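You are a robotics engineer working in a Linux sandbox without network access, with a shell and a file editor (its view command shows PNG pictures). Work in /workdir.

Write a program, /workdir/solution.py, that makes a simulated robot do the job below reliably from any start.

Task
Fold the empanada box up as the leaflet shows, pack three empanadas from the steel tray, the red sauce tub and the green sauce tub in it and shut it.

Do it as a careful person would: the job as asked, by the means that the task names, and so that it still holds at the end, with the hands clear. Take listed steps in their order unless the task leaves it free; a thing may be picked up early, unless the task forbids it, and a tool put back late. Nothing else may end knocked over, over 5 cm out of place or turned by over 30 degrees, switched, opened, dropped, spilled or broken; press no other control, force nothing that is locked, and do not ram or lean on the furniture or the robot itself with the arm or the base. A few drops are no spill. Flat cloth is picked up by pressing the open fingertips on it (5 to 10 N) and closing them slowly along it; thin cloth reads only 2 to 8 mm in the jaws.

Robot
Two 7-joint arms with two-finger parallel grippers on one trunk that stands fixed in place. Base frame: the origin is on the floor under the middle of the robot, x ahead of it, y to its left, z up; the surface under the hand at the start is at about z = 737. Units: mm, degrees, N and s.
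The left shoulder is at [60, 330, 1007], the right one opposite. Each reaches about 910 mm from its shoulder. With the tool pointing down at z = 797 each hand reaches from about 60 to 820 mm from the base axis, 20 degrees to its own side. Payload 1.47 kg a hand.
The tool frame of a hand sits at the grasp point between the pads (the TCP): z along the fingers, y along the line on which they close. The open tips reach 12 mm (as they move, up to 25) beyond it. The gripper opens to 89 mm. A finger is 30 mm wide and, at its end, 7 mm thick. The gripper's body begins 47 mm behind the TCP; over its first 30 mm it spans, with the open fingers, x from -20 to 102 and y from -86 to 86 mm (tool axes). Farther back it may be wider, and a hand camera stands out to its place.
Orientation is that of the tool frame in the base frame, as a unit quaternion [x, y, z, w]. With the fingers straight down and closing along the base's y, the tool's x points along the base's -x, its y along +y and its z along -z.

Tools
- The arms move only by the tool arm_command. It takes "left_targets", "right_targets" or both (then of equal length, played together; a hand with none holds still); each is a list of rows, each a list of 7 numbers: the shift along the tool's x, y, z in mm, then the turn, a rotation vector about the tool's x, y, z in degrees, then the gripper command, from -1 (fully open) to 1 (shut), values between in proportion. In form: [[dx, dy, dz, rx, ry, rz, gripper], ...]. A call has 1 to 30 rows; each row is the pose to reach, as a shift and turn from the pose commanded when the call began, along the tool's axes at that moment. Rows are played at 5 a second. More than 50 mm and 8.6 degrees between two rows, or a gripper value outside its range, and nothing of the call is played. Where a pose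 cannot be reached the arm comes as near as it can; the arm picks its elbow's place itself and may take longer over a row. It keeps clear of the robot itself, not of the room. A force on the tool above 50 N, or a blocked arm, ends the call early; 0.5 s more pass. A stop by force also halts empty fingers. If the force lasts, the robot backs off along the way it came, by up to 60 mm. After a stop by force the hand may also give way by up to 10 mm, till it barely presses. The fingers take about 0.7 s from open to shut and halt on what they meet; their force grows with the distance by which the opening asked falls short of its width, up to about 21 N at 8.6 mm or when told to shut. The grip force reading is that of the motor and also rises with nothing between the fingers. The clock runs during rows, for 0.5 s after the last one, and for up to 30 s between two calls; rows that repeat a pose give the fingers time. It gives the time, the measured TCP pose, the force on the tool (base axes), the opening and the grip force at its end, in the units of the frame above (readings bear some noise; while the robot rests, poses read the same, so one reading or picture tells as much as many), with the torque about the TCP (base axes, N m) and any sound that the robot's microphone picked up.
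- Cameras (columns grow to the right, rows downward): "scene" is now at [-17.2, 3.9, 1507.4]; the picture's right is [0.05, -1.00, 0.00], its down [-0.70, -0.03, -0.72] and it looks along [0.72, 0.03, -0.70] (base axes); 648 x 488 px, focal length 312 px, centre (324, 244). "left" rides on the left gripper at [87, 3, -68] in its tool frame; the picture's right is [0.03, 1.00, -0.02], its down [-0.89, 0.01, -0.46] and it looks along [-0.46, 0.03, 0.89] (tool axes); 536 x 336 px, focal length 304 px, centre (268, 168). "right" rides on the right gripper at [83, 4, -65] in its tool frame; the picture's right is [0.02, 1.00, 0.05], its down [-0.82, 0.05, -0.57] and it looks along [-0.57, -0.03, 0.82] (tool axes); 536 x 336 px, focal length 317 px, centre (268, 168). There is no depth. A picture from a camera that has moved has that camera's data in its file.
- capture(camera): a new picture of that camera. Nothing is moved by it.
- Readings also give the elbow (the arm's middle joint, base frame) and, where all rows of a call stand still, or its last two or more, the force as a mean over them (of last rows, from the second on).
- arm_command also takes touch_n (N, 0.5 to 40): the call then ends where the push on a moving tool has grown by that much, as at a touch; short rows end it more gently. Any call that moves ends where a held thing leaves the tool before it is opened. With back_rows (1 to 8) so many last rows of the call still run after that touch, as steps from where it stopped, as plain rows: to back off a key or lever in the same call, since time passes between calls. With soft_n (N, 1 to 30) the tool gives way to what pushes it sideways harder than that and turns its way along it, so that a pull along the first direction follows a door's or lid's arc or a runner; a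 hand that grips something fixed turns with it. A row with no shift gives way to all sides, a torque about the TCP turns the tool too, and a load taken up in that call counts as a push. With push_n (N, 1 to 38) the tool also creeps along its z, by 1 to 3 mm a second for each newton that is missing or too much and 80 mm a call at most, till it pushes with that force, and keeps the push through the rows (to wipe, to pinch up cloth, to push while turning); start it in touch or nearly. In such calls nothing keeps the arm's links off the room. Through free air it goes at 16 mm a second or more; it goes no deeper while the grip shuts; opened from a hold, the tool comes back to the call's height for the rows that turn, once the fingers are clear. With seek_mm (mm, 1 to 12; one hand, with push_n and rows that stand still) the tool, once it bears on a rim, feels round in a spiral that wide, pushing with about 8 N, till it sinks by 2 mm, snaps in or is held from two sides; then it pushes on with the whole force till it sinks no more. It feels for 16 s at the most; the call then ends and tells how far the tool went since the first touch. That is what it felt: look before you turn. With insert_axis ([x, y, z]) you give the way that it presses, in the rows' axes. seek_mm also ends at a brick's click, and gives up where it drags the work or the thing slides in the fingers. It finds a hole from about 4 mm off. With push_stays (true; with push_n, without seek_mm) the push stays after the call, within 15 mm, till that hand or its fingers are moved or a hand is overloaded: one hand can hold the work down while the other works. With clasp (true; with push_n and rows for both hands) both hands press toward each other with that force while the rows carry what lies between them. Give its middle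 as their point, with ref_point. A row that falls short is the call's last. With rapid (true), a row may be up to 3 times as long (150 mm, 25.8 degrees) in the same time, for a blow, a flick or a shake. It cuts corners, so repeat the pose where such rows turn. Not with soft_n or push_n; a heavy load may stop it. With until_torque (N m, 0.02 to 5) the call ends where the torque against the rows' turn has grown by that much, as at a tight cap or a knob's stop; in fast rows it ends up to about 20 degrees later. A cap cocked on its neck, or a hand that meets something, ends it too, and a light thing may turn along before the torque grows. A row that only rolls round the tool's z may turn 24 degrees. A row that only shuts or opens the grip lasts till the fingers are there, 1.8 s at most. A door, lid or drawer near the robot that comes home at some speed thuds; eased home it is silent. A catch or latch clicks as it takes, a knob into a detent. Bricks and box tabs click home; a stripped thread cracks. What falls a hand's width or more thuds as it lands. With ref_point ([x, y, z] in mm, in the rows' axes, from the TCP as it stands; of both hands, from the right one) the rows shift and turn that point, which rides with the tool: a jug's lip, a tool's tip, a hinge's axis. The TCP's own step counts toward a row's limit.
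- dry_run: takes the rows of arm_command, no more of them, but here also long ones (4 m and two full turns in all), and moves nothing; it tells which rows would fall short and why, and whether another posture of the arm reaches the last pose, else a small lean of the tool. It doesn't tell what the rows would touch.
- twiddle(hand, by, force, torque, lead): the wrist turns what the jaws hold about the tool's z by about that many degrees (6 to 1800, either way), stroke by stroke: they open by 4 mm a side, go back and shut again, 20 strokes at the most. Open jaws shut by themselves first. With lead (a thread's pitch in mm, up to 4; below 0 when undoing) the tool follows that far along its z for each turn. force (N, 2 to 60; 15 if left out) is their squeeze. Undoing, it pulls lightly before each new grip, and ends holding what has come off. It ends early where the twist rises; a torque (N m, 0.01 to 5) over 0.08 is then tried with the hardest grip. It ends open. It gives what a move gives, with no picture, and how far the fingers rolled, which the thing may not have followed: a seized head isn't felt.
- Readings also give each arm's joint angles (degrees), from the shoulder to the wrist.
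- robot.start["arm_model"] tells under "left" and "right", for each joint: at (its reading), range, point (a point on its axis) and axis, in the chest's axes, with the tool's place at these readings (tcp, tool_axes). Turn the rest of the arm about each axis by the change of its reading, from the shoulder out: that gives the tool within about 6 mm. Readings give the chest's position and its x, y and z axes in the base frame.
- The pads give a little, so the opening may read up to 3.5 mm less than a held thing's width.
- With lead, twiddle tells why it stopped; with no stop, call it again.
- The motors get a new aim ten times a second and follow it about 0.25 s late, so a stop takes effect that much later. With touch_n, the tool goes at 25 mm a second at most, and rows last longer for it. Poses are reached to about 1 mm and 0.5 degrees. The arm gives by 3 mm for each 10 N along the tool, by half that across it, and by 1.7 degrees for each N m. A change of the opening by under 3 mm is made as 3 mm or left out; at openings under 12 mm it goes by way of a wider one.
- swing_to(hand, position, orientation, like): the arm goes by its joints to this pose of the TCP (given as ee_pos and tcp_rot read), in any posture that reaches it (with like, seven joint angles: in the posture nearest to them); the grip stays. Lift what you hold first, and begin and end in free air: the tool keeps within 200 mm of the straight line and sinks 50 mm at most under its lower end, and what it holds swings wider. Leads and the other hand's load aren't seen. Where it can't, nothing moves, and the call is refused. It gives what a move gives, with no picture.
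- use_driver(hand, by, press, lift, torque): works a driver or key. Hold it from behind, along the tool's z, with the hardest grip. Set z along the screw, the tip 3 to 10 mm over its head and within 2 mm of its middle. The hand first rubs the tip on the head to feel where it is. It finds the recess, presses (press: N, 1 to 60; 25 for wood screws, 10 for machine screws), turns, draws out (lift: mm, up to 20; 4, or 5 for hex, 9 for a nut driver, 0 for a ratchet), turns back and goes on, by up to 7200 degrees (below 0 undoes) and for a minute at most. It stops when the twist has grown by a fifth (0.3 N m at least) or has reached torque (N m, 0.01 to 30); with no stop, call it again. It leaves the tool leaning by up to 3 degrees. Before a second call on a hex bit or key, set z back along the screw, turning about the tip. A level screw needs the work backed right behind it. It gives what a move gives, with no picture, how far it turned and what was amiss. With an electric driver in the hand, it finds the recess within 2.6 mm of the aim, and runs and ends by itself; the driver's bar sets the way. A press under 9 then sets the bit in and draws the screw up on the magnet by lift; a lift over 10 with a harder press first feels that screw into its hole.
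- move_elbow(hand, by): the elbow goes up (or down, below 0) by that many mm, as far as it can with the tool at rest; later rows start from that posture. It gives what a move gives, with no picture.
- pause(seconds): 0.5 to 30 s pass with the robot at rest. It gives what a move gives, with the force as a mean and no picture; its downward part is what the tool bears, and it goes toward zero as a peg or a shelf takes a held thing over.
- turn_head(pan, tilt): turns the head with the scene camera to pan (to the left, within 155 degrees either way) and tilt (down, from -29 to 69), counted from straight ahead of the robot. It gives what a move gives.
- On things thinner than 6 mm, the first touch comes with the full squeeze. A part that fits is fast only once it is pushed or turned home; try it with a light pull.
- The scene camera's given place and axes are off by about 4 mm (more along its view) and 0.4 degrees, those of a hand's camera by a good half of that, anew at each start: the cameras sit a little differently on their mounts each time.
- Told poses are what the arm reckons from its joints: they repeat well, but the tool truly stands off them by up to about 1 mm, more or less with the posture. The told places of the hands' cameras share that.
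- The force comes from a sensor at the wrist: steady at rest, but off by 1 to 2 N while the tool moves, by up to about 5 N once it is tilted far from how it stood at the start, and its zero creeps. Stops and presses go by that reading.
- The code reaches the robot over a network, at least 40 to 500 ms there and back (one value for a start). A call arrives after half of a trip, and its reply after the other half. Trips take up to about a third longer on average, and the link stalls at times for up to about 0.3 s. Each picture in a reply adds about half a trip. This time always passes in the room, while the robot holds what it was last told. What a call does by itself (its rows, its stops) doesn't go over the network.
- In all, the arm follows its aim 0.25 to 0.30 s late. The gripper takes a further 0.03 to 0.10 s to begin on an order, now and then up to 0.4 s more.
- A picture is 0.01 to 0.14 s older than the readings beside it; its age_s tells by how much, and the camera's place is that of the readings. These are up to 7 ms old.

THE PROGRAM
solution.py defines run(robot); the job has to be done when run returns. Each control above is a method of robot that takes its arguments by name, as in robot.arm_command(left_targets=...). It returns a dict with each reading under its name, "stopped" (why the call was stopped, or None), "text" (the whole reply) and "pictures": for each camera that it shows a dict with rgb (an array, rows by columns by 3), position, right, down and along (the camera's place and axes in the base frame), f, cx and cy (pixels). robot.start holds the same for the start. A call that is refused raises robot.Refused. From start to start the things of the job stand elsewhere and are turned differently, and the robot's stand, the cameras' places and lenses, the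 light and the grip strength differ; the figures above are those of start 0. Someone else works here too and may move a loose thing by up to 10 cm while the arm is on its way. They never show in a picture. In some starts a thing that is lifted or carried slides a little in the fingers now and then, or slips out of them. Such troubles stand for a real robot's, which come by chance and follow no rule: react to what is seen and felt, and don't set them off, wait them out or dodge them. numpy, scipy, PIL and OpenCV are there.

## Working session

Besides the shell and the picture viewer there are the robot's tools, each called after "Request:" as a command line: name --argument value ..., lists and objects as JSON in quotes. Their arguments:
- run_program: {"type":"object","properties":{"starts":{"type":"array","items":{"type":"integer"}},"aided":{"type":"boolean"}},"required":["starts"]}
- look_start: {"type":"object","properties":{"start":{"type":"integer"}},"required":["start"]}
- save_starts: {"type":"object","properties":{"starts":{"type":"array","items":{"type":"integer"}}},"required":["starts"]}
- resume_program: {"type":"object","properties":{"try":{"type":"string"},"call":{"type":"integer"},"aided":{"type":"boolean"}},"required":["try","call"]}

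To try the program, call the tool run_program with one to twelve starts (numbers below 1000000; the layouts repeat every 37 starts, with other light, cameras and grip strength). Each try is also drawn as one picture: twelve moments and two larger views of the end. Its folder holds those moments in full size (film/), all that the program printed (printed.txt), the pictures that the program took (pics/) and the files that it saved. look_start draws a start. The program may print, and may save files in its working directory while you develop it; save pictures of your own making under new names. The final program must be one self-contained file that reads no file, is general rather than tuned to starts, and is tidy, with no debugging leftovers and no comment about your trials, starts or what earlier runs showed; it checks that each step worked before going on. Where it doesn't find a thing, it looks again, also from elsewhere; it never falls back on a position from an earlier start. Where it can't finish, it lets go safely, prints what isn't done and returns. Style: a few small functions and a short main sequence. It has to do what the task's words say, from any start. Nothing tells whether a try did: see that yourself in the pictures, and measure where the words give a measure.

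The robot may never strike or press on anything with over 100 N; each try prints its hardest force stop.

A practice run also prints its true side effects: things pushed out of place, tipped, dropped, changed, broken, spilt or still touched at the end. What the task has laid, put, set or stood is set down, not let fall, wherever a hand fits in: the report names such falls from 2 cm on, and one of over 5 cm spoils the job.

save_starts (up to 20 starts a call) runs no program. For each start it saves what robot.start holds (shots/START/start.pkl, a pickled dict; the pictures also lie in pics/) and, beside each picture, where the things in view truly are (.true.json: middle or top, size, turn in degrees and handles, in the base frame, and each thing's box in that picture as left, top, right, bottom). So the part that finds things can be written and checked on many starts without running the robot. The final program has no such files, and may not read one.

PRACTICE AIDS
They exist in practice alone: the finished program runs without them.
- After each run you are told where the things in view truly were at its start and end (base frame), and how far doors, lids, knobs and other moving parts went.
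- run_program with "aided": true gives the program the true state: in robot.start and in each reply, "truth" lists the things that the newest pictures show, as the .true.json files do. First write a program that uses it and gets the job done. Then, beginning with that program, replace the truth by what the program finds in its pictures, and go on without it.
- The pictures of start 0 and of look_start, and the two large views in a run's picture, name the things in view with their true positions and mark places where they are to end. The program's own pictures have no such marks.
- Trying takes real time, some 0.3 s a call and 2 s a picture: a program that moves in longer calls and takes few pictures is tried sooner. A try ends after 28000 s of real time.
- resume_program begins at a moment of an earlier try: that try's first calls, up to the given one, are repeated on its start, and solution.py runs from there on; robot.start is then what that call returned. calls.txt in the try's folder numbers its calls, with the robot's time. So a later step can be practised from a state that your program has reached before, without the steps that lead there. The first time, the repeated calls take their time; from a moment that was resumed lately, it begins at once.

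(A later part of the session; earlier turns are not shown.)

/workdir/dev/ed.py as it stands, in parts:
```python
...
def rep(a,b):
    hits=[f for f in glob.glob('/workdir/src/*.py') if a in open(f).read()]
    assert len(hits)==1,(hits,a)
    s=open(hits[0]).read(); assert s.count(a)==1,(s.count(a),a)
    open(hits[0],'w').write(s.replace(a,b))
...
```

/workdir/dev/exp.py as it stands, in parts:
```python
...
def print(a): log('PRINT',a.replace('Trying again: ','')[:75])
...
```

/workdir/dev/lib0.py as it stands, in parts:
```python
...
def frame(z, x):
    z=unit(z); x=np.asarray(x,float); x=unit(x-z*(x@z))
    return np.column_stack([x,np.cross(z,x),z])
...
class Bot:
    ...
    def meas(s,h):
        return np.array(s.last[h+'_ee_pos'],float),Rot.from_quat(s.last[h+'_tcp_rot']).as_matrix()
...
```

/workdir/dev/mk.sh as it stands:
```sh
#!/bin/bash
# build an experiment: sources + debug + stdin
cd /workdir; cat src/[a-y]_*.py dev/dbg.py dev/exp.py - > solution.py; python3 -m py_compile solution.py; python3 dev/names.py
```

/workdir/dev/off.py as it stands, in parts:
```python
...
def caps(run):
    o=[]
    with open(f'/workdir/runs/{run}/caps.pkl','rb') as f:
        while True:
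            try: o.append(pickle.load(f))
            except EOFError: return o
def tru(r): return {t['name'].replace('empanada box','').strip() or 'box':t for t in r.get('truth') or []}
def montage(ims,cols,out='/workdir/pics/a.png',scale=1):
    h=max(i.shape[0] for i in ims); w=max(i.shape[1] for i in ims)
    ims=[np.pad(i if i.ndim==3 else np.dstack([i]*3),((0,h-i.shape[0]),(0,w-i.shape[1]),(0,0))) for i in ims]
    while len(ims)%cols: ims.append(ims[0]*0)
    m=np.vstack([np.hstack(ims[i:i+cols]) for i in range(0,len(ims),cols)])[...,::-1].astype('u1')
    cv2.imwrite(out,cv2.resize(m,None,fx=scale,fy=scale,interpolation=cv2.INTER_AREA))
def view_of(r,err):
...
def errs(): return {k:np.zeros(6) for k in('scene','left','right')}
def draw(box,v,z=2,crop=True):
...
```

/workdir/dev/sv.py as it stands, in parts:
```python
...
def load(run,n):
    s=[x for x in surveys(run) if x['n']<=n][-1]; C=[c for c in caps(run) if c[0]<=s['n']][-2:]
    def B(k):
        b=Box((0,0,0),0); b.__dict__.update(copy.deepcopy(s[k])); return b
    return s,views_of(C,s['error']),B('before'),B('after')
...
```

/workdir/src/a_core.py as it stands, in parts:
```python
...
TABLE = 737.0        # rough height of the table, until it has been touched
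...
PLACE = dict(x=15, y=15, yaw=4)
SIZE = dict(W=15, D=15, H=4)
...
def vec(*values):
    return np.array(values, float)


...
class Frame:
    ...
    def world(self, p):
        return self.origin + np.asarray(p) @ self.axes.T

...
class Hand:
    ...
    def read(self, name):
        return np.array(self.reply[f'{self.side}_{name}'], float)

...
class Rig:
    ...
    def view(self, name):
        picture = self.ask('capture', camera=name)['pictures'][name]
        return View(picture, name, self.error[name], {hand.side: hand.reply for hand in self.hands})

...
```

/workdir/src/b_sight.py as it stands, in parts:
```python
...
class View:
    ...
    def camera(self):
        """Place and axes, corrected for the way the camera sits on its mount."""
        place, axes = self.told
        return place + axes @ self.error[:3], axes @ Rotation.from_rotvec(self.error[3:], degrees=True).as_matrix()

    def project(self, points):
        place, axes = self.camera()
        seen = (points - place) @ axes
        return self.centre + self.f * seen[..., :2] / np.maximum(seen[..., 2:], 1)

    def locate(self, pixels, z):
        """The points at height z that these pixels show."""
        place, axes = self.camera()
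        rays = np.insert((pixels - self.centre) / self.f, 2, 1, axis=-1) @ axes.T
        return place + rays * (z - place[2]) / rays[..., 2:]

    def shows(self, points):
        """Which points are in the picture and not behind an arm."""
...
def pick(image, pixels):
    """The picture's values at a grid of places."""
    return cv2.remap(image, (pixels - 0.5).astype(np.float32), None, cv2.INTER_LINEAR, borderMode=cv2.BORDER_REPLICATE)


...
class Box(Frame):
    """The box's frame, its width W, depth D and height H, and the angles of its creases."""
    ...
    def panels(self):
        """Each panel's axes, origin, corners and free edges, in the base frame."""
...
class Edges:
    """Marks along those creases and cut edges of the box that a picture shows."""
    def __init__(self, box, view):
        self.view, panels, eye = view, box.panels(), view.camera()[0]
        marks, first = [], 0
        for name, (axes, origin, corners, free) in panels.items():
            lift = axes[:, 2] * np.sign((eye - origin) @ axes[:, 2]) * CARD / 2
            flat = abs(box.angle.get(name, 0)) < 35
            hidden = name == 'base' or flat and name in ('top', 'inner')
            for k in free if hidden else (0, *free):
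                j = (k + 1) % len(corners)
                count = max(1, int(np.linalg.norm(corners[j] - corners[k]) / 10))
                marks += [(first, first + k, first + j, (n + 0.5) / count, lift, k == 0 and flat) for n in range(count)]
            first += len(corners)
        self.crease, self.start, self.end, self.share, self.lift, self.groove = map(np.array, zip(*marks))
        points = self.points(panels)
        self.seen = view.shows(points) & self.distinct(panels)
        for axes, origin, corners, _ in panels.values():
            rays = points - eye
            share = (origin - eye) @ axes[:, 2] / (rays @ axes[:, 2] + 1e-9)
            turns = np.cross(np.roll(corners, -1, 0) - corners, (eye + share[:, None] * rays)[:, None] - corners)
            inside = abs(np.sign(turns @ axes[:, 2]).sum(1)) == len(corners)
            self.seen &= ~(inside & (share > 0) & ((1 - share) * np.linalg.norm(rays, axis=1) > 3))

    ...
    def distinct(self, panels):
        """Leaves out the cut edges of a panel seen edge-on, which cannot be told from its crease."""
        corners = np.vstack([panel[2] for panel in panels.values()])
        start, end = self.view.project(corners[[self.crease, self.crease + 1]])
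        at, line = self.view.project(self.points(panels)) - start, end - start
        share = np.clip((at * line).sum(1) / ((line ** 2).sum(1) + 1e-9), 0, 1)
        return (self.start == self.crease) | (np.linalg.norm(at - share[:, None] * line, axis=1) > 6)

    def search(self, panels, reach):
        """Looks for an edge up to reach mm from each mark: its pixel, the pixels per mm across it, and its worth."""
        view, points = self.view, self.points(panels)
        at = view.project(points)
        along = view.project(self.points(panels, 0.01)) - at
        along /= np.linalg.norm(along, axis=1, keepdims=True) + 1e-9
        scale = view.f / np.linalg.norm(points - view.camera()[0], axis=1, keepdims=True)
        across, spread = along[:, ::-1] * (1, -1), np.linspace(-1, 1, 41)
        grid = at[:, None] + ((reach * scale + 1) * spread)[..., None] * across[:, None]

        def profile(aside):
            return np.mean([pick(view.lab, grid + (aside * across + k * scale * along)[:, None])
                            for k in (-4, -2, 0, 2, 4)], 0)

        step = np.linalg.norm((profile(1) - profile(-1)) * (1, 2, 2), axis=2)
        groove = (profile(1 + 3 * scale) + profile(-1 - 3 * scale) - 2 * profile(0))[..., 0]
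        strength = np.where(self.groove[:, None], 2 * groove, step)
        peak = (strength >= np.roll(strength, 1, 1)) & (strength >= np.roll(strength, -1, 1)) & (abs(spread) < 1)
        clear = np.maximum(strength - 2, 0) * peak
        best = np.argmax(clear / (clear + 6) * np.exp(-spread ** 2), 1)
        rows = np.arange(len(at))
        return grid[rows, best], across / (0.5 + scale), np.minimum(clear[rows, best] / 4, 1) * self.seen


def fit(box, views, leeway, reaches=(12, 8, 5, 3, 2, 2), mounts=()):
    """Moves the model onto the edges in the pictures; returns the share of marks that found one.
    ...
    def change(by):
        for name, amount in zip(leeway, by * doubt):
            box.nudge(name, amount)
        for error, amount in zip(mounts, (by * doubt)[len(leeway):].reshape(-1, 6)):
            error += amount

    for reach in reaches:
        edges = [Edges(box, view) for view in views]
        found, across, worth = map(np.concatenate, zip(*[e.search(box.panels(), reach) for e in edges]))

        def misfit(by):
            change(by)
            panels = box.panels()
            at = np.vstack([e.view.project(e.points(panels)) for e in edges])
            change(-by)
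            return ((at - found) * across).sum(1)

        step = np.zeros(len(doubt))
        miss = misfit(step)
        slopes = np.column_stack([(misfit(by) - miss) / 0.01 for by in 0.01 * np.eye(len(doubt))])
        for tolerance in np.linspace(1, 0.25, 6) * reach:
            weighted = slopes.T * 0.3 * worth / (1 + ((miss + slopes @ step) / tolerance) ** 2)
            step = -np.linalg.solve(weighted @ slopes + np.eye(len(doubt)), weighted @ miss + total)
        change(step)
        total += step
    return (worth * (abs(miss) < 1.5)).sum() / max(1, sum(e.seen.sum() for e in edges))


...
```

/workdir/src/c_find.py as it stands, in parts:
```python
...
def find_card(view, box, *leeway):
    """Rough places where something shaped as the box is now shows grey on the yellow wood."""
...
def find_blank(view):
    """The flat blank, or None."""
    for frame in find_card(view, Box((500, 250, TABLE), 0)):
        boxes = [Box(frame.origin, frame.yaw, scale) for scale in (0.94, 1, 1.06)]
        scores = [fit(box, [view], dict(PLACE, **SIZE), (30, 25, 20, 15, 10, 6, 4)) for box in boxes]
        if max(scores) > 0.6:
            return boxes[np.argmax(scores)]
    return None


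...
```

View /workdir/pics/a.png

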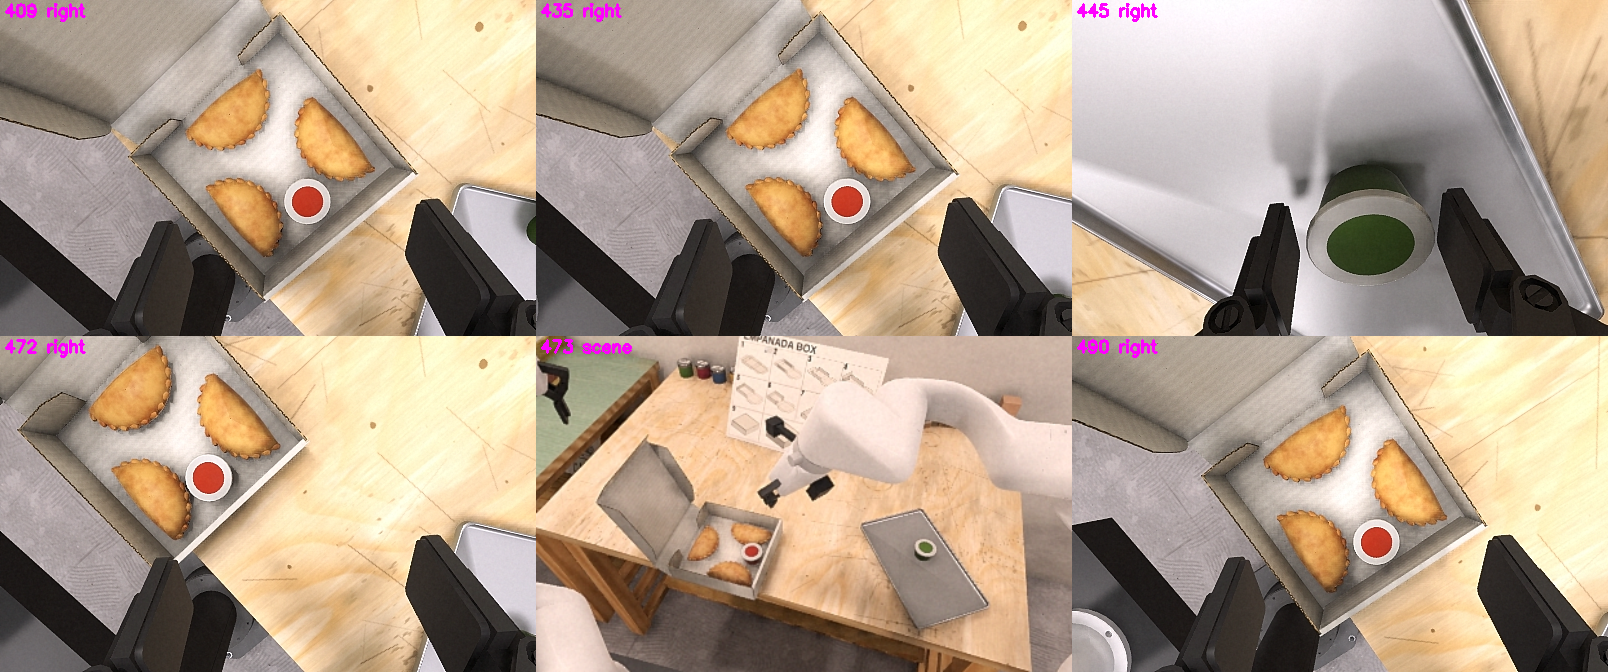

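```bash
cd /workdir && python3 - <<'E'
exec(open('dev/off.py').read())
C=caps('103_start132')
for n,_,r in C:
    if n>400 and 'right' in r['pictures']: print(n,np.round(r['right_ee_pos']),np.round(r['right_joint angles']),np.round(r['right_elbow']),np.round(r['right_wrist_force'],1))
import pickle
s=pickle.load(open('shots/0/start.pkl','rb'))
print([j['range'] for j in s['arm_model']['right']['joints']] if 'joints' in s['arm_model']['right'] else s['arm_model']['right'].keys())
E
cat dev/res.py; ls runs/103_start132/film
```

```text
405 [475. 143. 974.] [-13.  78. 105. 103. -93.  82.  42.] [ 348. -347. 1080.] [0.1 0.6 0.2]
409 [475. 144. 975.] [-13.  78. 105. 102. -93.  82.  42.] [ 348. -344. 1082.] [-0.2  0.6  0. ]
412 [ 494. -172.  999.] [-63.  86. 122. 134. -86.  94.  52.] [ 232. -568. 1057.] [ 0.   0.5 -0.1]
415 [ 596. -134.  869.] [ -53.   91.  100.  122. -106.   81.   49.] [ 279. -531. 1010.] [-0.1  0.7  0.1]
419 [ 637. -113.  785.] [-28.  90.  94.  85. -91.  94.  57.] [ 344. -420. 1008.] [0.2 0.7 0. ]
431 [475. 143. 974.] [-16.  66.  97. 103. -83.  71.  43.] [ 330. -352. 1130.] [0.1 0.4 0.1]
435 [474. 143. 975.] [-16.  67.  97. 103. -83.  71.  42.] [ 331. -353. 1128.] [-0.2  0.3  0. ]
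438 [ 494. -172.  998.] [-70.  74. 118. 135. -79.  80.  50.] [ 196. -573. 1112.] [0.  0.3 0. ]
441 [ 514. -179.  869.] [-71.  78.  98. 140. -98.  70.  56.] [ 204. -582. 1075.] [-0.2  0.5 -0.2]
445 [ 554. -160.  785.] [-46.  78.  86. 110. -80.  82.  64.] [ 298. -498. 1065.] [ 0.3  0.7 -0.1]
472 [475. 143. 974.] [-16.  60.  92. 103. -77.  64.  41.] [ 316. -351. 1157.] [0.2 0.8 0.1]
486 [444. 266. 974.] [  9.  59.  80.  81. -72.  63.  33.] [ 304. -237. 1150.] [0.3 1.  0. ]
490 [449. 262. 975.] [  8.  59.  80.  82. -72.  63.  33.] [ 305. -241. 1150.] [ 0.1  0.4 -0.3]
493 [ 492. -171.  998.] [-78.  60. 117. 135. -69.  66.  47.] [ 154. -557. 1175.] [0.2 0.4 0.1]
496 [ 514. -179.  869.] [-73.  60.  94. 140. -90.  53.  57.] [ 185. -553. 1159.] [0.1 0.4 0. ]
500 [ 554. -160.  785.] [-43.  63.  76. 110. -68.  69.  60.] [ 290. -476. 1127.] [0.3 0.3 0. ]
511 [450. 271. 868.] [ 48.  75.  55.  23. -52.  91. -19.] [ 224.  -86. 1056.] [ 0.5  0.7 -0.1]
514 [448. 270. 886.] [ 48.  73.  54.  22. -51.  93. -20.] [ 220.  -85. 1062.] [0.6 0.7 0.1]
516 [447. 270. 897.] [ 49.  72.  53.  22. -51.  93. -20.] [ 219.  -86. 1067.] [0.4 0.7 0. ]
518 [447. 268. 916.] [ 48.  70.  51.  23. -48.  94. -20.] [ 220.  -89. 1078.] [0.7 0.3 0.1]
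521 [ 621. -169.  998.] [-10.   4.  26. 117.  -3.  32.   2.] [ 132. -319. 1296.] [0.7 0.8 0.4]
524 [ 367. -176.  999.] [  7. -50.  18. 159.  23.  45. -19.] [-132. -337. 1235.] [0.2 0.7 0.1]
527 [ 489. -310.  998.] [-15. -27.  17. 147.  15.  34. -12.] [ -23. -293. 1290.] [0.4 1.2 0.3]
539 [450. 262. 974.] [ 10.  55.  75.  82. -67.  60.  32.] [ 296. -238. 1164.] [0.4 0.6 0.1]
543 [449. 262. 975.] [ 10.  55.  75.  82. -67.  60.  32.] [ 296. -238. 1164.] [ 0.1  0.4 -0.1]
571 [446. 209. 974.] [ -4.  61.  89.  95. -78.  66.  39.] [ 320. -296. 1148.] [0.6 0.6 0.5]
575 [449. 265. 975.] [  9.  64.  86.  81. -79.  68.  34.] [ 314. -238. 1132.] [0.5 0.7 0.2]
dict_keys(['at', 'range', 'point', 'axis', 'slides', 'tcp', 'tool_axes'])
# usage: res.py RUN CALL < body ; builds solution.py that restores the state of that survey
import sys,pickle,subprocess,numpy as np,textwrap,re
exec(open('/workdir/dev/off.py').read())
run,call=sys.argv[1],int(sys.argv[2]); S=[]
with open(f'/workdir/runs/{run}/surveys.pkl','rb') as f:
    while True:
        try: S.append(pickle.load(f))
        except EOFError: break
s=[x for x in S if x['n']<=call][-1]; s.pop('truth'); s.pop('args')
code=f'''
def main(robot,rig):
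    s=pickle.loads({pickle.dumps(s)!r})
    box=Box((0,0,0),0); box.__dict__.update(s['after']); rig.error.update(s['error']); rig.white=s['white']; robot.ref=box; robot.n=robot.__dict__.get('n',0)+{call}
    for h,(a,b,c,d) in zip(rig.hands,s['holds']): h.holds,h.gap,h.lens,h.squint=a,b,c,d
    left,right=rig.hands; WORLD.update(s.get('world',{{}})); table,tray=[Frame(*WORLD[k]) if k in WORLD else None for k in('table','tray')]
'''+textwrap.indent(sys.stdin.read(),'    ')
subprocess.run('/workdir/dev/mk.sh',input=code,text=True)
00_0s.png
01_73s.png
02_120s.png
03_214s.png
04_314s.png
05_467s.png
06_548s.png
07_684s.png
08_778s.png
09_934s.png
10_1070s.png
11_1111s.png
```

```bash
cd /workdir && ls dev/*.py | tr '\n' ' '; du -sh runs; python3 - <<'E'
exec(open('dev/off.py').read())
import os
out={}
for d in sorted(glob.glob('runs/*/caps.pkl')):
    run=d.split('/')[1]
    C=[]
    with open(d,'rb') as f:
        try:
            for i in range(7): C.append(pickle.load(f))
        except EOFError: pass
    k=''.join(list(r['pictures'])[0][0] for _,_,r in C)
    if k=='srrrlll' and 'left_ee_pos' in C[0][2] and tru(C[0][2]): out[run.split('start')[1]]=(run,C)
print(len(out),sorted(map(int,out)))
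pickle.dump(out,open('dev/meas.pkl','wb'))
T=tru(out['111'][1][0][2])
for k in ('box','left side','lid','front wall'): print(k,T[k])
E
```

```text
dev/dbg.py dev/denttest.py dev/dry.py dev/ed.py dev/emp.py dev/ends.py dev/exp.py dev/full.py dev/lib0.py dev/light.py dev/mont.py dev/names.py dev/off.py dev/ortho.py dev/packonly.py dev/rect.py dev/res.py dev/rest.py dev/rimtest.py dev/seq.py dev/show.py dev/sliptest.py dev/sv.py dev/t_find.py dev/t_food.py dev/t_leaf.py dev/t_lid.py dev/t_lost.py dev/t_shape.py dev/t_swing.py dev/trays.py 7.4G	runs
48 [0, 1, 2, 3, 4, 5, 6, 7, 8, 9, 10, 11, 12, 13, 14, 15, 16, 17, 18, 19, 20, 21, 22, 23, 37, 38, 39, 40, 41, 42, 43, 44, 45, 46, 47, 76, 77, 94, 97, 111, 115, 117, 121, 124, 125, 132, 133, 134]
box {'name': 'empanada box', 'centre': [548.0, 227.0, 738.0], 'size': [210.0, 191.0, 2.0], 'yaw': -10.0, 'tilt': 0, 'foot_top_z': [737.0, 739.0]}Traceback (most recent call last):
  File "<stdin>", line 16, in <module>
KeyError: 'left side'
```

```bash
cd /workdir && cat > dev/t_meas.py <<'E'
# offline test of measure_blank: t_meas.py MODE [starts]
exec(open('/workdir/dev/off.py').read())
M=pickle.load(open('/workdir/dev/meas.pkl','rb'))
def aug(r,gain,cast,err):
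    r=dict(r); k,p=list(r['pictures'].items())[0]; p=dict(p)
    p['rgb']=np.clip(p['rgb']*gain*cast,0,255).astype('u1')
    A=np.column_stack([p[x] for x in('right','down','along')]); p['position']=p['position']+A@err[:3]; A=A@Rotation.from_rotvec(err[3:],degrees=True).as_matrix()
    p['right'],p['down'],p['along']=A.T; r['pictures']={k:p}; return r
def setup(s,mode):
    rs=np.random.RandomState(int(s)+1000*len(mode)); C=M[s][1]
    A={k:(rs.uniform(1.1,1.4) if 'b' in mode else rs.uniform(.6,.85) if 'd' in mode else 1, np.exp(rs.randn(3)*.05*('c' in mode)), rs.randn(6)*vec(3,3,4,.3,.3,.3)*('e' in mode)*(1 if k=='scene' else .5)) for k in('scene','left','right')}
    return [aug(r,*A[list(r['pictures'])[0]]) for _,_,r in C],tru(C[1][2])['box']
def one(s,mode):
    R,t=setup(s,mode); E=errs(); V=[view_of(r,E) for r in R]; scene=V[0]
    box=find_blank(scene)
    if not box: return None,V,None,t
    box.origin=scene.locate(scene.project(box.origin),t['foot_top_z'][0])
    return box,V,gauge(box,V,list(E.values())),t
if 'gauge' not in globals():
    def gauge(box,V,mounts):
        fit(box,V[:1],dict(PLACE,**SIZE)); return fit(box,V,dict(PLACE,**SIZE),mounts=mounts)
def job(a):
    s,mode=a; box,V,q,t=one(s,mode)
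    if not box: return s,0,np.full(6,99.)
    return s,q,np.r_[box.origin[:2]-t['centre'][:2],box.yaw-t['yaw'],box.W-t['size'][0],box.D-t['size'][1],box.H]
if __name__=='__main__' and len(sys.argv)>1:
    from multiprocessing import Pool
    cv2.setNumThreads(0)
    for mode in sys.argv[1].split(','):
        t0=time.time()
        with Pool(2) as P: o=P.map(job,[(s,mode) for s in (sys.argv[2:] or M)])
        q=np.array([x[1] for x in o]); e=np.array([x[2] for x in o]); med=np.median(e,0)
        bad=[x for x in o if x[1]<.87 or (abs(x[2]-med)[:5]>(4,4,1,3,3)).any()]
        print(mode,'%.0fs'%(time.time()-t0),'q',np.percentile(q,(0,10,50)).round(2).tolist(),'med',med,'mad',np.median(abs(e-med),0),'bad',len(bad))
        for s,q,e in bad[:12]: print('  ',s,'%.2f'%q,e)
E
OMP_NUM_THREADS=1 OPENBLAS_NUM_THREADS=1 python3 dev/t_meas.py n,e,b,dc
```

```text
n 32s q [0.8, 0.96, 0.98] med [-0.1 -0.   0.   0.4  0.1 55.6] mad [0.3 0.3 0.3 0.3 0.3 2.2] bad 1
   111 0.80 [-0.2  5.3  0.4  1.3 14.  56.4]
e 31s q [0.55, 0.78, 0.97] med [-0.1 -0.1  0.   0.4 -0.  55.4] mad [0.4 0.4 0.2 0.5 0.5 2.3] bad 12
   1 0.80 [ 4.3  4.3 -0.5  1.  13.7 56.5]
   3 0.70 [ -0.7 -10.4  -0.2   3.   -2.9  57. ]
   37 0.81 [-2.2 -9.2  0.4 -2.3 -4.2 55.4]
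   43 0.76 [-1.8  0.3  0.   2.4  1.8 55.2]
   13 0.82 [-0.1  0.1  0.1  1.3  2.2 51.2]
   21 0.80 [  1.5 -10.5   0.2   0.   -1.7  49.2]
   38 0.85 [ -3.5  -4.5  -0.6   1.3 -10.5  56.9]
   44 0.79 [ 0.2  0.4  0.1  0.2  0.5 55.6]
   76 0.80 [ 3.1  1.5  0.1  8.6  1.  58.5]
   111 0.75 [ 1.9 17.4  0.3  2.3  4.9 56.8]
   132 0.72 [  3.3 -21.3   0.1  -0.3  -1.5  48.3]
   134 0.55 [-22.2  14.   -0.1  -4.4  -2.3  53.7]
b 42s q [0.0, 0.0, 0.84] med [ 0.1  0.5  0.3  0.7  0.4 55.7] mad [0.8 1.2 0.8 0.9 1.  3.5] bad 31
   5 0.00 [99. 99. 99. 99. 99. 99.]
   1 1.00 [-415.7  534.5   55.9  -13.8  -16.5   49.8]
   3 0.00 [99. 99. 99. 99. 99. 99.]
   11 0.83 [-426.8  476.9   10.8  -27.9   -5.9   51.6]
   9 0.57 [-351.5  571.     8.2   -9.3  -15.2   48.4]
   37 0.00 [99. 99. 99. 99. 99. 99.]
   39 0.83 [-1.1 -0.   0.4  0.9  0.2 58.5]
   40 0.00 [99. 99. 99. 99. 99. 99.]
   42 0.86 [ 0.7 -0.2 -0.7  0.4 -0.1 48.7]
   43 0.00 [99. 99. 99. 99. 99. 99.]
   47 0.62 [-442.6  631.5  -33.8  -19.5   16.1   53.3]
   14 0.86 [ 0.8 -0.2  0.4 -0.4  0.  49.3]
dc 31s q [0.77, 0.95, 0.97] med [-0.1 -0.   0.   0.4  0.1 55.5] mad [0.3 0.3 0.3 0.3 0.3 2.2] bad 2
   94 0.87 [-0.9  0.4 -0.1  0.5 -0.  55.8]
   111 0.77 [-0.2  5.2  0.4  1.3 14.1 56.4]/workdir/src/c_find.py:56: RuntimeWarning: divide by zero encountered in divide
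  evidence = np.clip(2 * (wood - plan.yellow) / (wood - grey) - 0.5, 0, 1) * bright
/workdir/src/c_find.py:56: RuntimeWarning: invalid value encountered in divide
  evidence = np.clip(2 * (wood - plan.yellow) / (wood - grey) - 0.5, 0, 1) * bright
```

```bash
cd /workdir && python3 - <<'E'
exec(open('dev/off.py').read())
ims=[pickle.load(open(f'shots/{s}/start.pkl','rb'))['pictures']['scene']['rgb'][130:466,56:592] for s in (342,161,305,376,297)]
ims.append(caps('103_start129')[0][2]['pictures']['scene']['rgb'][80:416,56:592])
montage(ims,3)
E
```

```text
(no output)
```

View /workdir/pics/a.png

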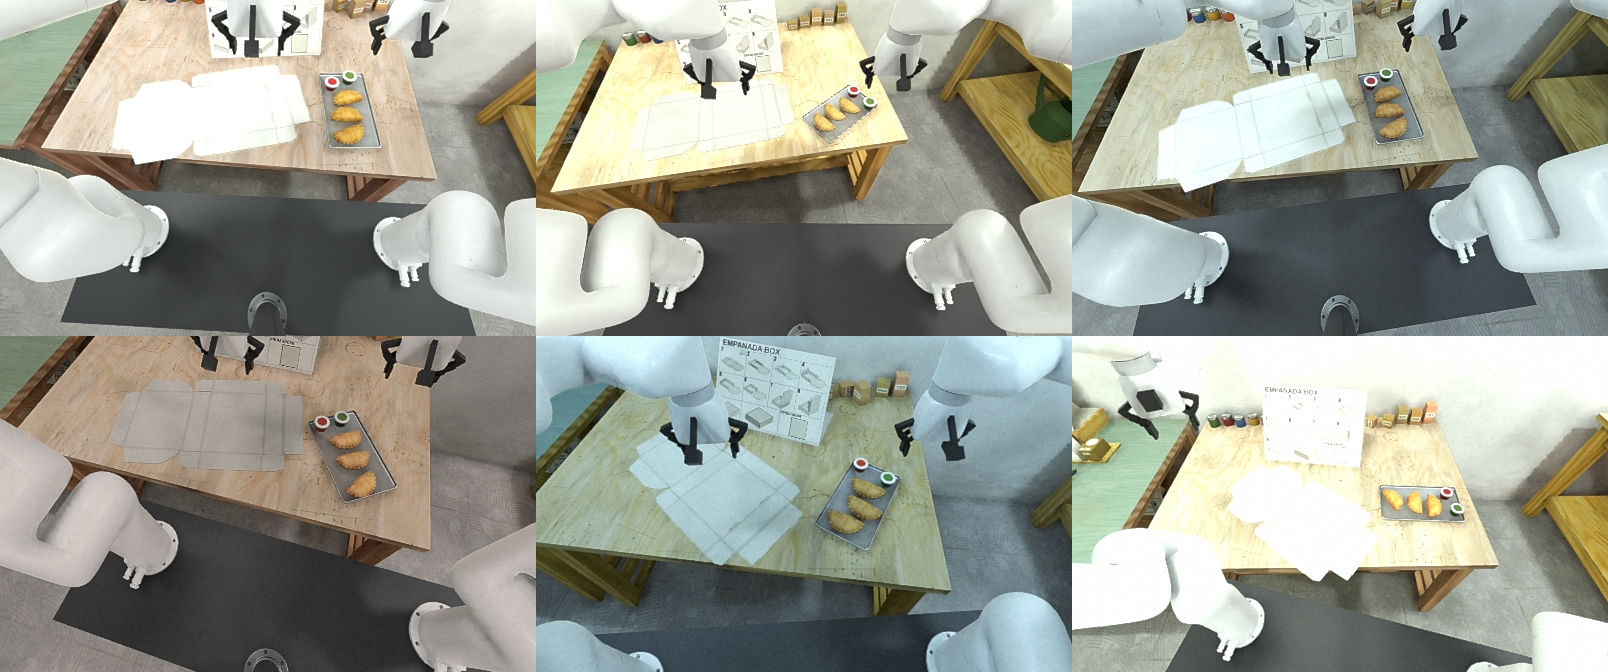

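```bash
cd /workdir && cp -r src src_bak10 && cat dev/ed.py && python3 - <<'E'
exec(open('dev/ed.py').read())
rep("""        self.seen = view.shows(points) & self.distinct(panels)
""","""        burnt_out = pick(view.lab, view.project(points)[None])[0, :, 0] > 97
        self.seen = view.shows(points) & self.distinct(panels) & ~(self.groove & burnt_out)
""")
rep("""        found, across, worth = map(np.concatenate, zip(*[e.search(box.panels(), reach) for e in edges]))
""","""        found, across, worth = map(np.concatenate, zip(*[e.search(box.panels(), reach) for e in edges]))
        if reach > GR: worth = worth * np.where(np.concatenate([e.groove for e in edges]), GW, 1)
""")
rep("/ max(1, sum(e.seen.sum() for e in edges))","/ max(150, sum(e.seen.sum() for e in edges))")
rep("find_card(view, Box((500, 250, TABLE), 0)):","find_card(view, Box((550, 250, TABLE), 0), 350):")
E
sed -i 's/^if .gauge. not in.*/GR=float(os.environ.get("GR",8)); GW=float(os.environ.get("GW",0)); RE=eval(os.environ.get("RE","(20,16,12,8,5,3,2,2)"))\nif "gauge" not in globals():/; s/,mounts=mounts)/,RE,mounts=mounts)/; 1a import os' dev/t_meas.py
export OMP_NUM_THREADS=1 OPENBLAS_NUM_THREADS=1; GR=99 python3 dev/t_meas.py e 2>/dev/null;  GR=8 python3 dev/t_meas.py e,b 2>/dev/null
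```

```text
import glob
def rep(a,b):
    hits=[f for f in glob.glob('/workdir/src/*.py') if a in open(f).read()]
    assert len(hits)==1,(hits,a)
    s=open(hits[0]).read(); assert s.count(a)==1,(s.count(a),a)
    open(hits[0],'w').write(s.replace(a,b))
def func(name,new):
    """replace a top-level def or a method"""
    import re
    for f in glob.glob('/workdir/src/*.py'):
        s=open(f).read(); m=re.search(r'^( *)def %s\('%name,s,re.M)
        if m:
            ind=len(m[1]); e=re.search(r'\n\n* {0,%d}\S'%ind,s[m.start():])
            end=m.start()+e.start() if e else len(s.rstrip('\n'))
            open(f,'w').write(s[:m.start()]+new.strip('\n')+s[end:]); return
    raise KeyError(name)
e 36s q [0.77, 0.96, 0.98] med [-0.1 -0.1  0.1  0.4  0.  55.5] mad [0.3 0.3 0.3 0.4 0.4 2.2] bad 2
   111 0.85 [-0.2  5.1  0.4  1.9 14.4 56.6]
   132 0.77 [  3.1 -21.    0.1  -0.5  -1.6  48.2]
e 37s q [0.6, 0.96, 0.98] med [-0.1 -0.1  0.   0.3  0.  55.5] mad [0.4 0.3 0.3 0.4 0.4 2.2] bad 2
   9 0.65 [-10.4  42.9   0.1   0.2 -28.8  57.1]
   46 0.60 [ -7.8  34.1  -0.    0.4 -28.4  57.1]
b 35s q [0.0, 0.0, 0.96] med [ 0.   0.1  0.2  0.8  0.2 56. ] mad [0.6 0.4 0.2 0.5 0.5 2.6] bad 9
   1 0.00 [99. 99. 99. 99. 99. 99.]
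   11 0.00 [99. 99. 99. 99. 99. 99.]
   9 0.68 [ -7.8  40.4   0.    1.9 -25.8  56.1]
   43 0.00 [99. 99. 99. 99. 99. 99.]
   15 0.85 [ 0.   0.1  0.2  1.5  0.8 48.5]
   23 0.00 [99. 99. 99. 99. 99. 99.]
   46 0.61 [ -9.3  42.1   0.    0.5 -28.7  57.2]
   76 0.00 [99. 99. 99. 99. 99. 99.]
   77 0.00 [99. 99. 99. 99. 99. 99.]
```

```bash
cd /workdir && export OMP_NUM_THREADS=1 OPENBLAS_NUM_THREADS=1; GR=8 GW=0.3 python3 dev/t_meas.py e,ee,b 2>/dev/null; python3 - <<'E' 2>/dev/null
import sys; sys.argv=sys.argv[:1]
exec(open('dev/t_meas.py').read())
ims=[]
box,V,q,t=one('9','e'); ims+=[draw(box,V[0],2),draw(box,V[1],1),draw(box,V[4],1)]
for s in ('1','43','76'):
    box,V,q,t=one(s,'b'); ims.append(V[0].rgb[80:416,56:592].astype('u1'))
montage(ims,3)
E
```

```text
e 37s q [0.58, 0.96, 0.98] med [-0.1 -0.1  0.1  0.4 -0.  55.5] mad [0.4 0.3 0.3 0.4 0.4 2.2] bad 3
   9 0.58 [ -7.6  39.9  -0.5   1.7 -26.5  57.1]
   46 0.63 [ -9.8  28.1   0.3   1.6 -27.2  57.4]
   132 0.72 [  2.6 -19.3   0.2  -0.5  -2.8  48.8]
ee 36s q [0.6, 0.96, 0.98] med [-0.1 -0.1  0.   0.4  0.  55.6] mad [0.4 0.3 0.3 0.3 0.4 2.2] bad 4
   9 0.63 [ -8.6  34.9   0.    0.6 -28.1  57.3]
   12 0.76 [ 5.  20.8  0.5  1.4 -0.9 56.2]
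   44 0.70 [  6.  -20.7  -0.2  -0.3  -0.3  55.5]
   46 0.60 [ -9.5  42.2   0.1   1.1 -28.3  57.3]
b 34s q [0.0, 0.0, 0.96] med [ 0.   0.1  0.2  0.7  0.1 56. ] mad [0.6 0.4 0.2 0.5 0.5 2.6] bad 9
   1 0.00 [99. 99. 99. 99. 99. 99.]
   11 0.00 [99. 99. 99. 99. 99. 99.]
   9 0.68 [ -7.8  40.5   0.    2.  -25.8  56.1]
   43 0.00 [99. 99. 99. 99. 99. 99.]
   15 0.85 [ 0.   0.1  0.2  1.5  0.8 48.5]
   23 0.00 [99. 99. 99. 99. 99. 99.]
   46 0.64 [ -8.6  34.4   0.1  -0.8 -28.2  57. ]
   76 0.00 [99. 99. 99. 99. 99. 99.]
   77 0.00 [99. 99. 99. 99. 99. 99.]
```

View /workdir/pics/a.png

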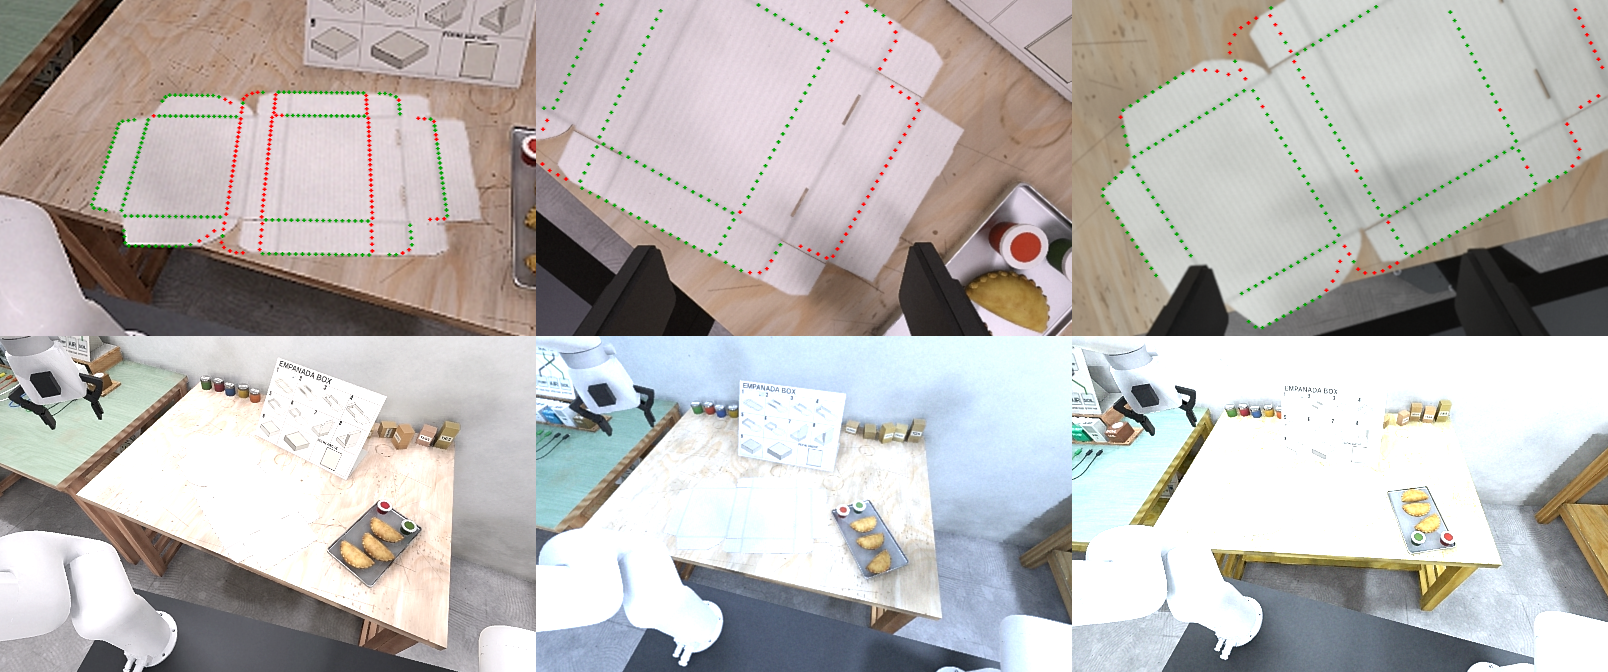

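```bash
cd /workdir && export OMP_NUM_THREADS=1 OPENBLAS_NUM_THREADS=1; GR=99 python3 - <<'E' 2>/dev/null
import sys; sys.argv=sys.argv[:1]
exec(open('dev/t_meas.py').read())
def prof(e,panels,reach):
    view, points = e.view, e.points(panels)
    at = view.project(points); along = view.project(e.points(panels, 0.01)) - at
    along /= np.linalg.norm(along, axis=1, keepdims=True) + 1e-9
    scale = view.f / np.linalg.norm(points - view.camera()[0], axis=1, keepdims=True)
    across, spread = along[:, ::-1] * (1, -1), np.linspace(-1, 1, 41)
    grid = at[:, None] + ((reach * scale + 1) * spread)[..., None] * across[:, None]
    def profile(aside): return np.mean([pick(view.lab, grid + (aside * across + k * scale * along)[:, None]) for k in (-4, -2, 0, 2, 4)], 0)
    g=(profile(1 + 3 * scale) + profile(-1 - 3 * scale) - 2 * profile(0))[..., 0]
    m=e.groove&e.seen
    return g[m][:,16:25].max(1),np.maximum(g[m][:,:6].max(1),g[m][:,-6:].max(1))
for s in list(M)[::4]:
    box,V,q,t=one(s,'n'); o=''
    for i in (0,1,2,4,6):
        a,b=prof(Edges(box,V[i]),box.panels(),12)
        o+=' | %s %s'%(np.percentile(a,(15,50)),np.percentile(b,(50,85))) if len(a) else ' | -'
    print(s,o)
E
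```

```text
0  | [4.3 5. ] [0.2 0.7] | [5.  6.6] [1.8 3.1] | [4.3 6.8] [1.8 3.1] | [5.6 7.1] [1.6 2.6] | [5.2 6.7] [1.2 2.6]
1  | [5.4 6.2] [0.2 0.6] | [5.3 6.6] [0.7 1.8] | [3.9 7. ] [0.6 2.4] | [6.2 7.5] [1.4 2.6] | [5.3 7.2] [1.1 2.6]
6  | [4.2 5.3] [0.1 0.8] | [5.2 6.9] [2.1 2.8] | [5.6 7.1] [2.  2.7] | [5.7 7. ] [1.5 2.3] | [5.1 6.6] [1.8 2.8]
37  | [5.5 6.2] [0.1 0.6] | [5.9 7.5] [1.4 2.5] | [5.5 8.4] [1.9 2.6] | [6.4 8.2] [1.8 3.1] | [5.6 7.6] [2.1 3. ]
43  | [4.4 5.4] [-0.1  0.5] | [6.  7.7] [1.9 3.1] | [5.9 7.6] [0.9 3. ] | [6.1 7.3] [1.6 2.6] | [4.7 6.1] [1.8 2.4]
14  | [5.2 6.1] [0.2 0.6] | [4.9 6.2] [1.7 2.6] | [5.1 6.5] [1.6 2.9] | [5.3 6.9] [1.4 2.5] | [4.6 5.9] [2.2 2.8]
19  | [6.3 7.1] [0.3 0.6] | [5.2 7.1] [1.6 2.7] | [5.9 7.4] [2.3 2.9] | [5.2 6.9] [1.6 2.4] | [5.2 6.5] [2.  2.6]
23  | [4.  5.1] [0.3 1. ] | [6.4 7.2] [0.9 2.3] | [5.8 7.4] [1.8 2.8] | [6.1 7.8] [1.9 3.4] | [6.5 7.7] [1.3 2.8]
44  | [4.7 5.6] [0.3 0.7] | [5.  6.7] [1.5 2.7] | [5.1 6.5] [1.3 2.7] | [5.1 6.4] [1.  2.2] | [4.5 6.2] [1.6 2.6]
77  | [4.7 5.6] [0.5 1.3] | [5.  7.2] [0.8 2.2] | [5.5 7.4] [2.3 2.7] | [5.  6.2] [1.3 2.1] | [4.4 6.2] [1.2 2.3]
115  | [4.2 5. ] [0.1 0.5] | [4.6 6.7] [0.9 2. ] | [5.3 6.1] [2.  2.3] | [5.2 6.8] [1.5 2.6] | [4.8 6.4] [1.5 2.5]
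125  | [5.9 7. ] [0.3 0.7] | [5.6 7. ] [1.6 2.8] | [6.3 7.4] [1.9 3.1] | [5.4 7.2] [0.9 2.3] | [5.  6.7] [2.3 2.9]
```

```bash
cd /workdir && python3 - <<'E'
exec(open('dev/ed.py').read())
rep("""        if reach > GR: worth = worth * np.where(np.concatenate([e.groove for e in edges]), GW, 1)
""","")
rep("np.where(self.groove[:, None], 2 * groove, step)","np.where(self.groove[:, None], 3 * groove - 5, step)")
rep("""        boxes = [Box(frame.origin, frame.yaw, scale) for scale in (0.94, 1, 1.06)]
""","""        boxes = [Box(frame.world(y * Y), frame.yaw, scale) for scale in (0.93, 1, 1.07) for y in (-15, 15)]
""")
E
export OMP_NUM_THREADS=1 OPENBLAS_NUM_THREADS=1; python3 dev/t_meas.py n,e,ee,eee,b,dce 2>/dev/null; cat dev/sv.py dev/t_swing.py dev/t_lost.py | head -70
```

```text
n 42s q [0.94, 0.96, 0.97] med [-0.1 -0.   0.   0.4  0.1 55.6] mad [0.3 0.3 0.3 0.3 0.4 2.2] bad 0
e 43s q [0.9, 0.96, 0.97] med [-0.1 -0.1  0.   0.4 -0.  55.5] mad [0.4 0.2 0.3 0.4 0.4 2.2] bad 0
ee 42s q [0.63, 0.95, 0.97] med [-0.1 -0.1  0.   0.4  0.  55.8] mad [0.4 0.3 0.3 0.3 0.3 2.1] bad 2
   12 0.69 [ 4.9 20.7  0.6  1.7 -0.1 56.3]
   44 0.63 [  3.6 -18.1  -0.   -0.3  -1.3  55.9]
eee 43s q [0.57, 0.96, 0.97] med [-0.1 -0.1  0.   0.5  0.1 55.7] mad [0.4 0.3 0.3 0.4 0.5 2.2] bad 1
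   13 0.57 [ 6.6 13.3  0.3 15.1 16.5 50.2]
b 42s q [0.0, 0.0, 0.96] med [ 0.1  0.1  0.2  0.7  0.1 56. ] mad [0.5 0.4 0.2 0.4 0.5 2.6] bad 7
   1 0.00 [99. 99. 99. 99. 99. 99.]
   11 0.00 [99. 99. 99. 99. 99. 99.]
   43 0.00 [99. 99. 99. 99. 99. 99.]
   15 0.85 [ 0.1  0.1  0.2  1.6  0.9 48.5]
   23 0.00 [99. 99. 99. 99. 99. 99.]
   76 0.00 [99. 99. 99. 99. 99. 99.]
   77 0.00 [99. 99. 99. 99. 99. 99.]
dce 43s q [0.84, 0.91, 0.95] med [-0.1 -0.1  0.   0.3  0.1 55.5] mad [0.3 0.3 0.3 0.4 0.3 2.3] bad 3
   20 0.84 [-0.4 -0.5 -0.3  0.9  0.4 55.9]
   94 0.84 [-0.9  0.4 -0.2  0.1 -0.3 55.8]
   111 0.87 [-1.3 -1.3  0.4  1.6  1.  56.4]
# sv.py RUN n1 n2 ... : overlays of the surveys ending at these calls
exec(open('/workdir/dev/t_lost.py').read().split("if __name__")[0])
def load(run,n):
    s=[x for x in surveys(run) if x['n']<=n][-1]; C=[c for c in caps(run) if c[0]<=s['n']][-2:]
    def B(k):
        b=Box((0,0,0),0); b.__dict__.update(copy.deepcopy(s[k])); return b
    return s,views_of(C,s['error']),B('before'),B('after')
if __name__=='__main__':
    ims=[]
    for a in sys.argv[1:]:
        if 'start' in a: run=a; continue
        s,V,b0,b1=load(run,int(a)); ims+=[cv2.resize(draw(b1,v,3 if v.name=='scene' else 1.5),(804,504)) for v in V]
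    montage(ims,2)
exec(open('/workdir/dev/off.py').read())
import copy
exec(open('/workdir/dev/exp.py').read().split('import pickle')[0])
def surveys(run):
    C={n:r for n,t,r in caps(run)}
    with open(f'/workdir/runs/{run}/surveys.pkl','rb') as f:
        while True:
            try: s=pickle.load(f)
            except EOFError: return
            b=Box((0,0,0),0); b.__dict__.update(copy.deepcopy(s['before']))
            yield s,b,[view_of(C[n],s['error']) for n in sorted(C) if s['n0']<n<=s['n']][-2:],{NAMES[n]:t['now'] for n,t in s['truth'].items() if n in NAMES}
if __name__=='__main__':
  for run in sys.argv[1:]:
    for s,b,V,T in surveys(run):
        if len(s['args'])<3: continue
        name=s['args'][2][0]; fit(b,V,PLACE,(25,18,12,8,5)); t=time.time(); sc=[]
        for b.angle[name] in range(-30,121,6):
            sc.append(sum((e.search(b.panels(),3)[2]-0.6*e.seen).sum() for e in [Edges(b,v) for v in V]))
        sc=np.array(sc); print(run,short(name),T.get(name),-30+6*sc.argmax(),' '.join('%d'%x for x in sc-sc.min()),'%.1fs'%(time.time()-t))
exec(open('/workdir/dev/off.py').read())
import copy
def surveys(run):
    S=[]
    with open(f'/workdir/runs/{run}/surveys.pkl','rb') as f:
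        while True:
            try: S.append(pickle.load(f))
            except EOFError: return S
if __name__=='__main__':
  ims=[]
  for run in ('067_start3','067_start5','067_start8'):
    s=surveys(run)[-1]; n,_,r=caps(run)[-1]; v=view_of(r,s['error'])
    box=Box((0,0,0),0); box.__dict__.update(copy.deepcopy(s['before']))
    t=tru(r)['box']; t0=time.time(); f=find_card(v,box)
    print(run,box.origin,box.yaw,box.angle['back'],'->',f and (f.origin,f.yaw),t['centre'],t['yaw'],time.time()-t0)
    ims.append(v.rgb)
  montage(ims,3)
```

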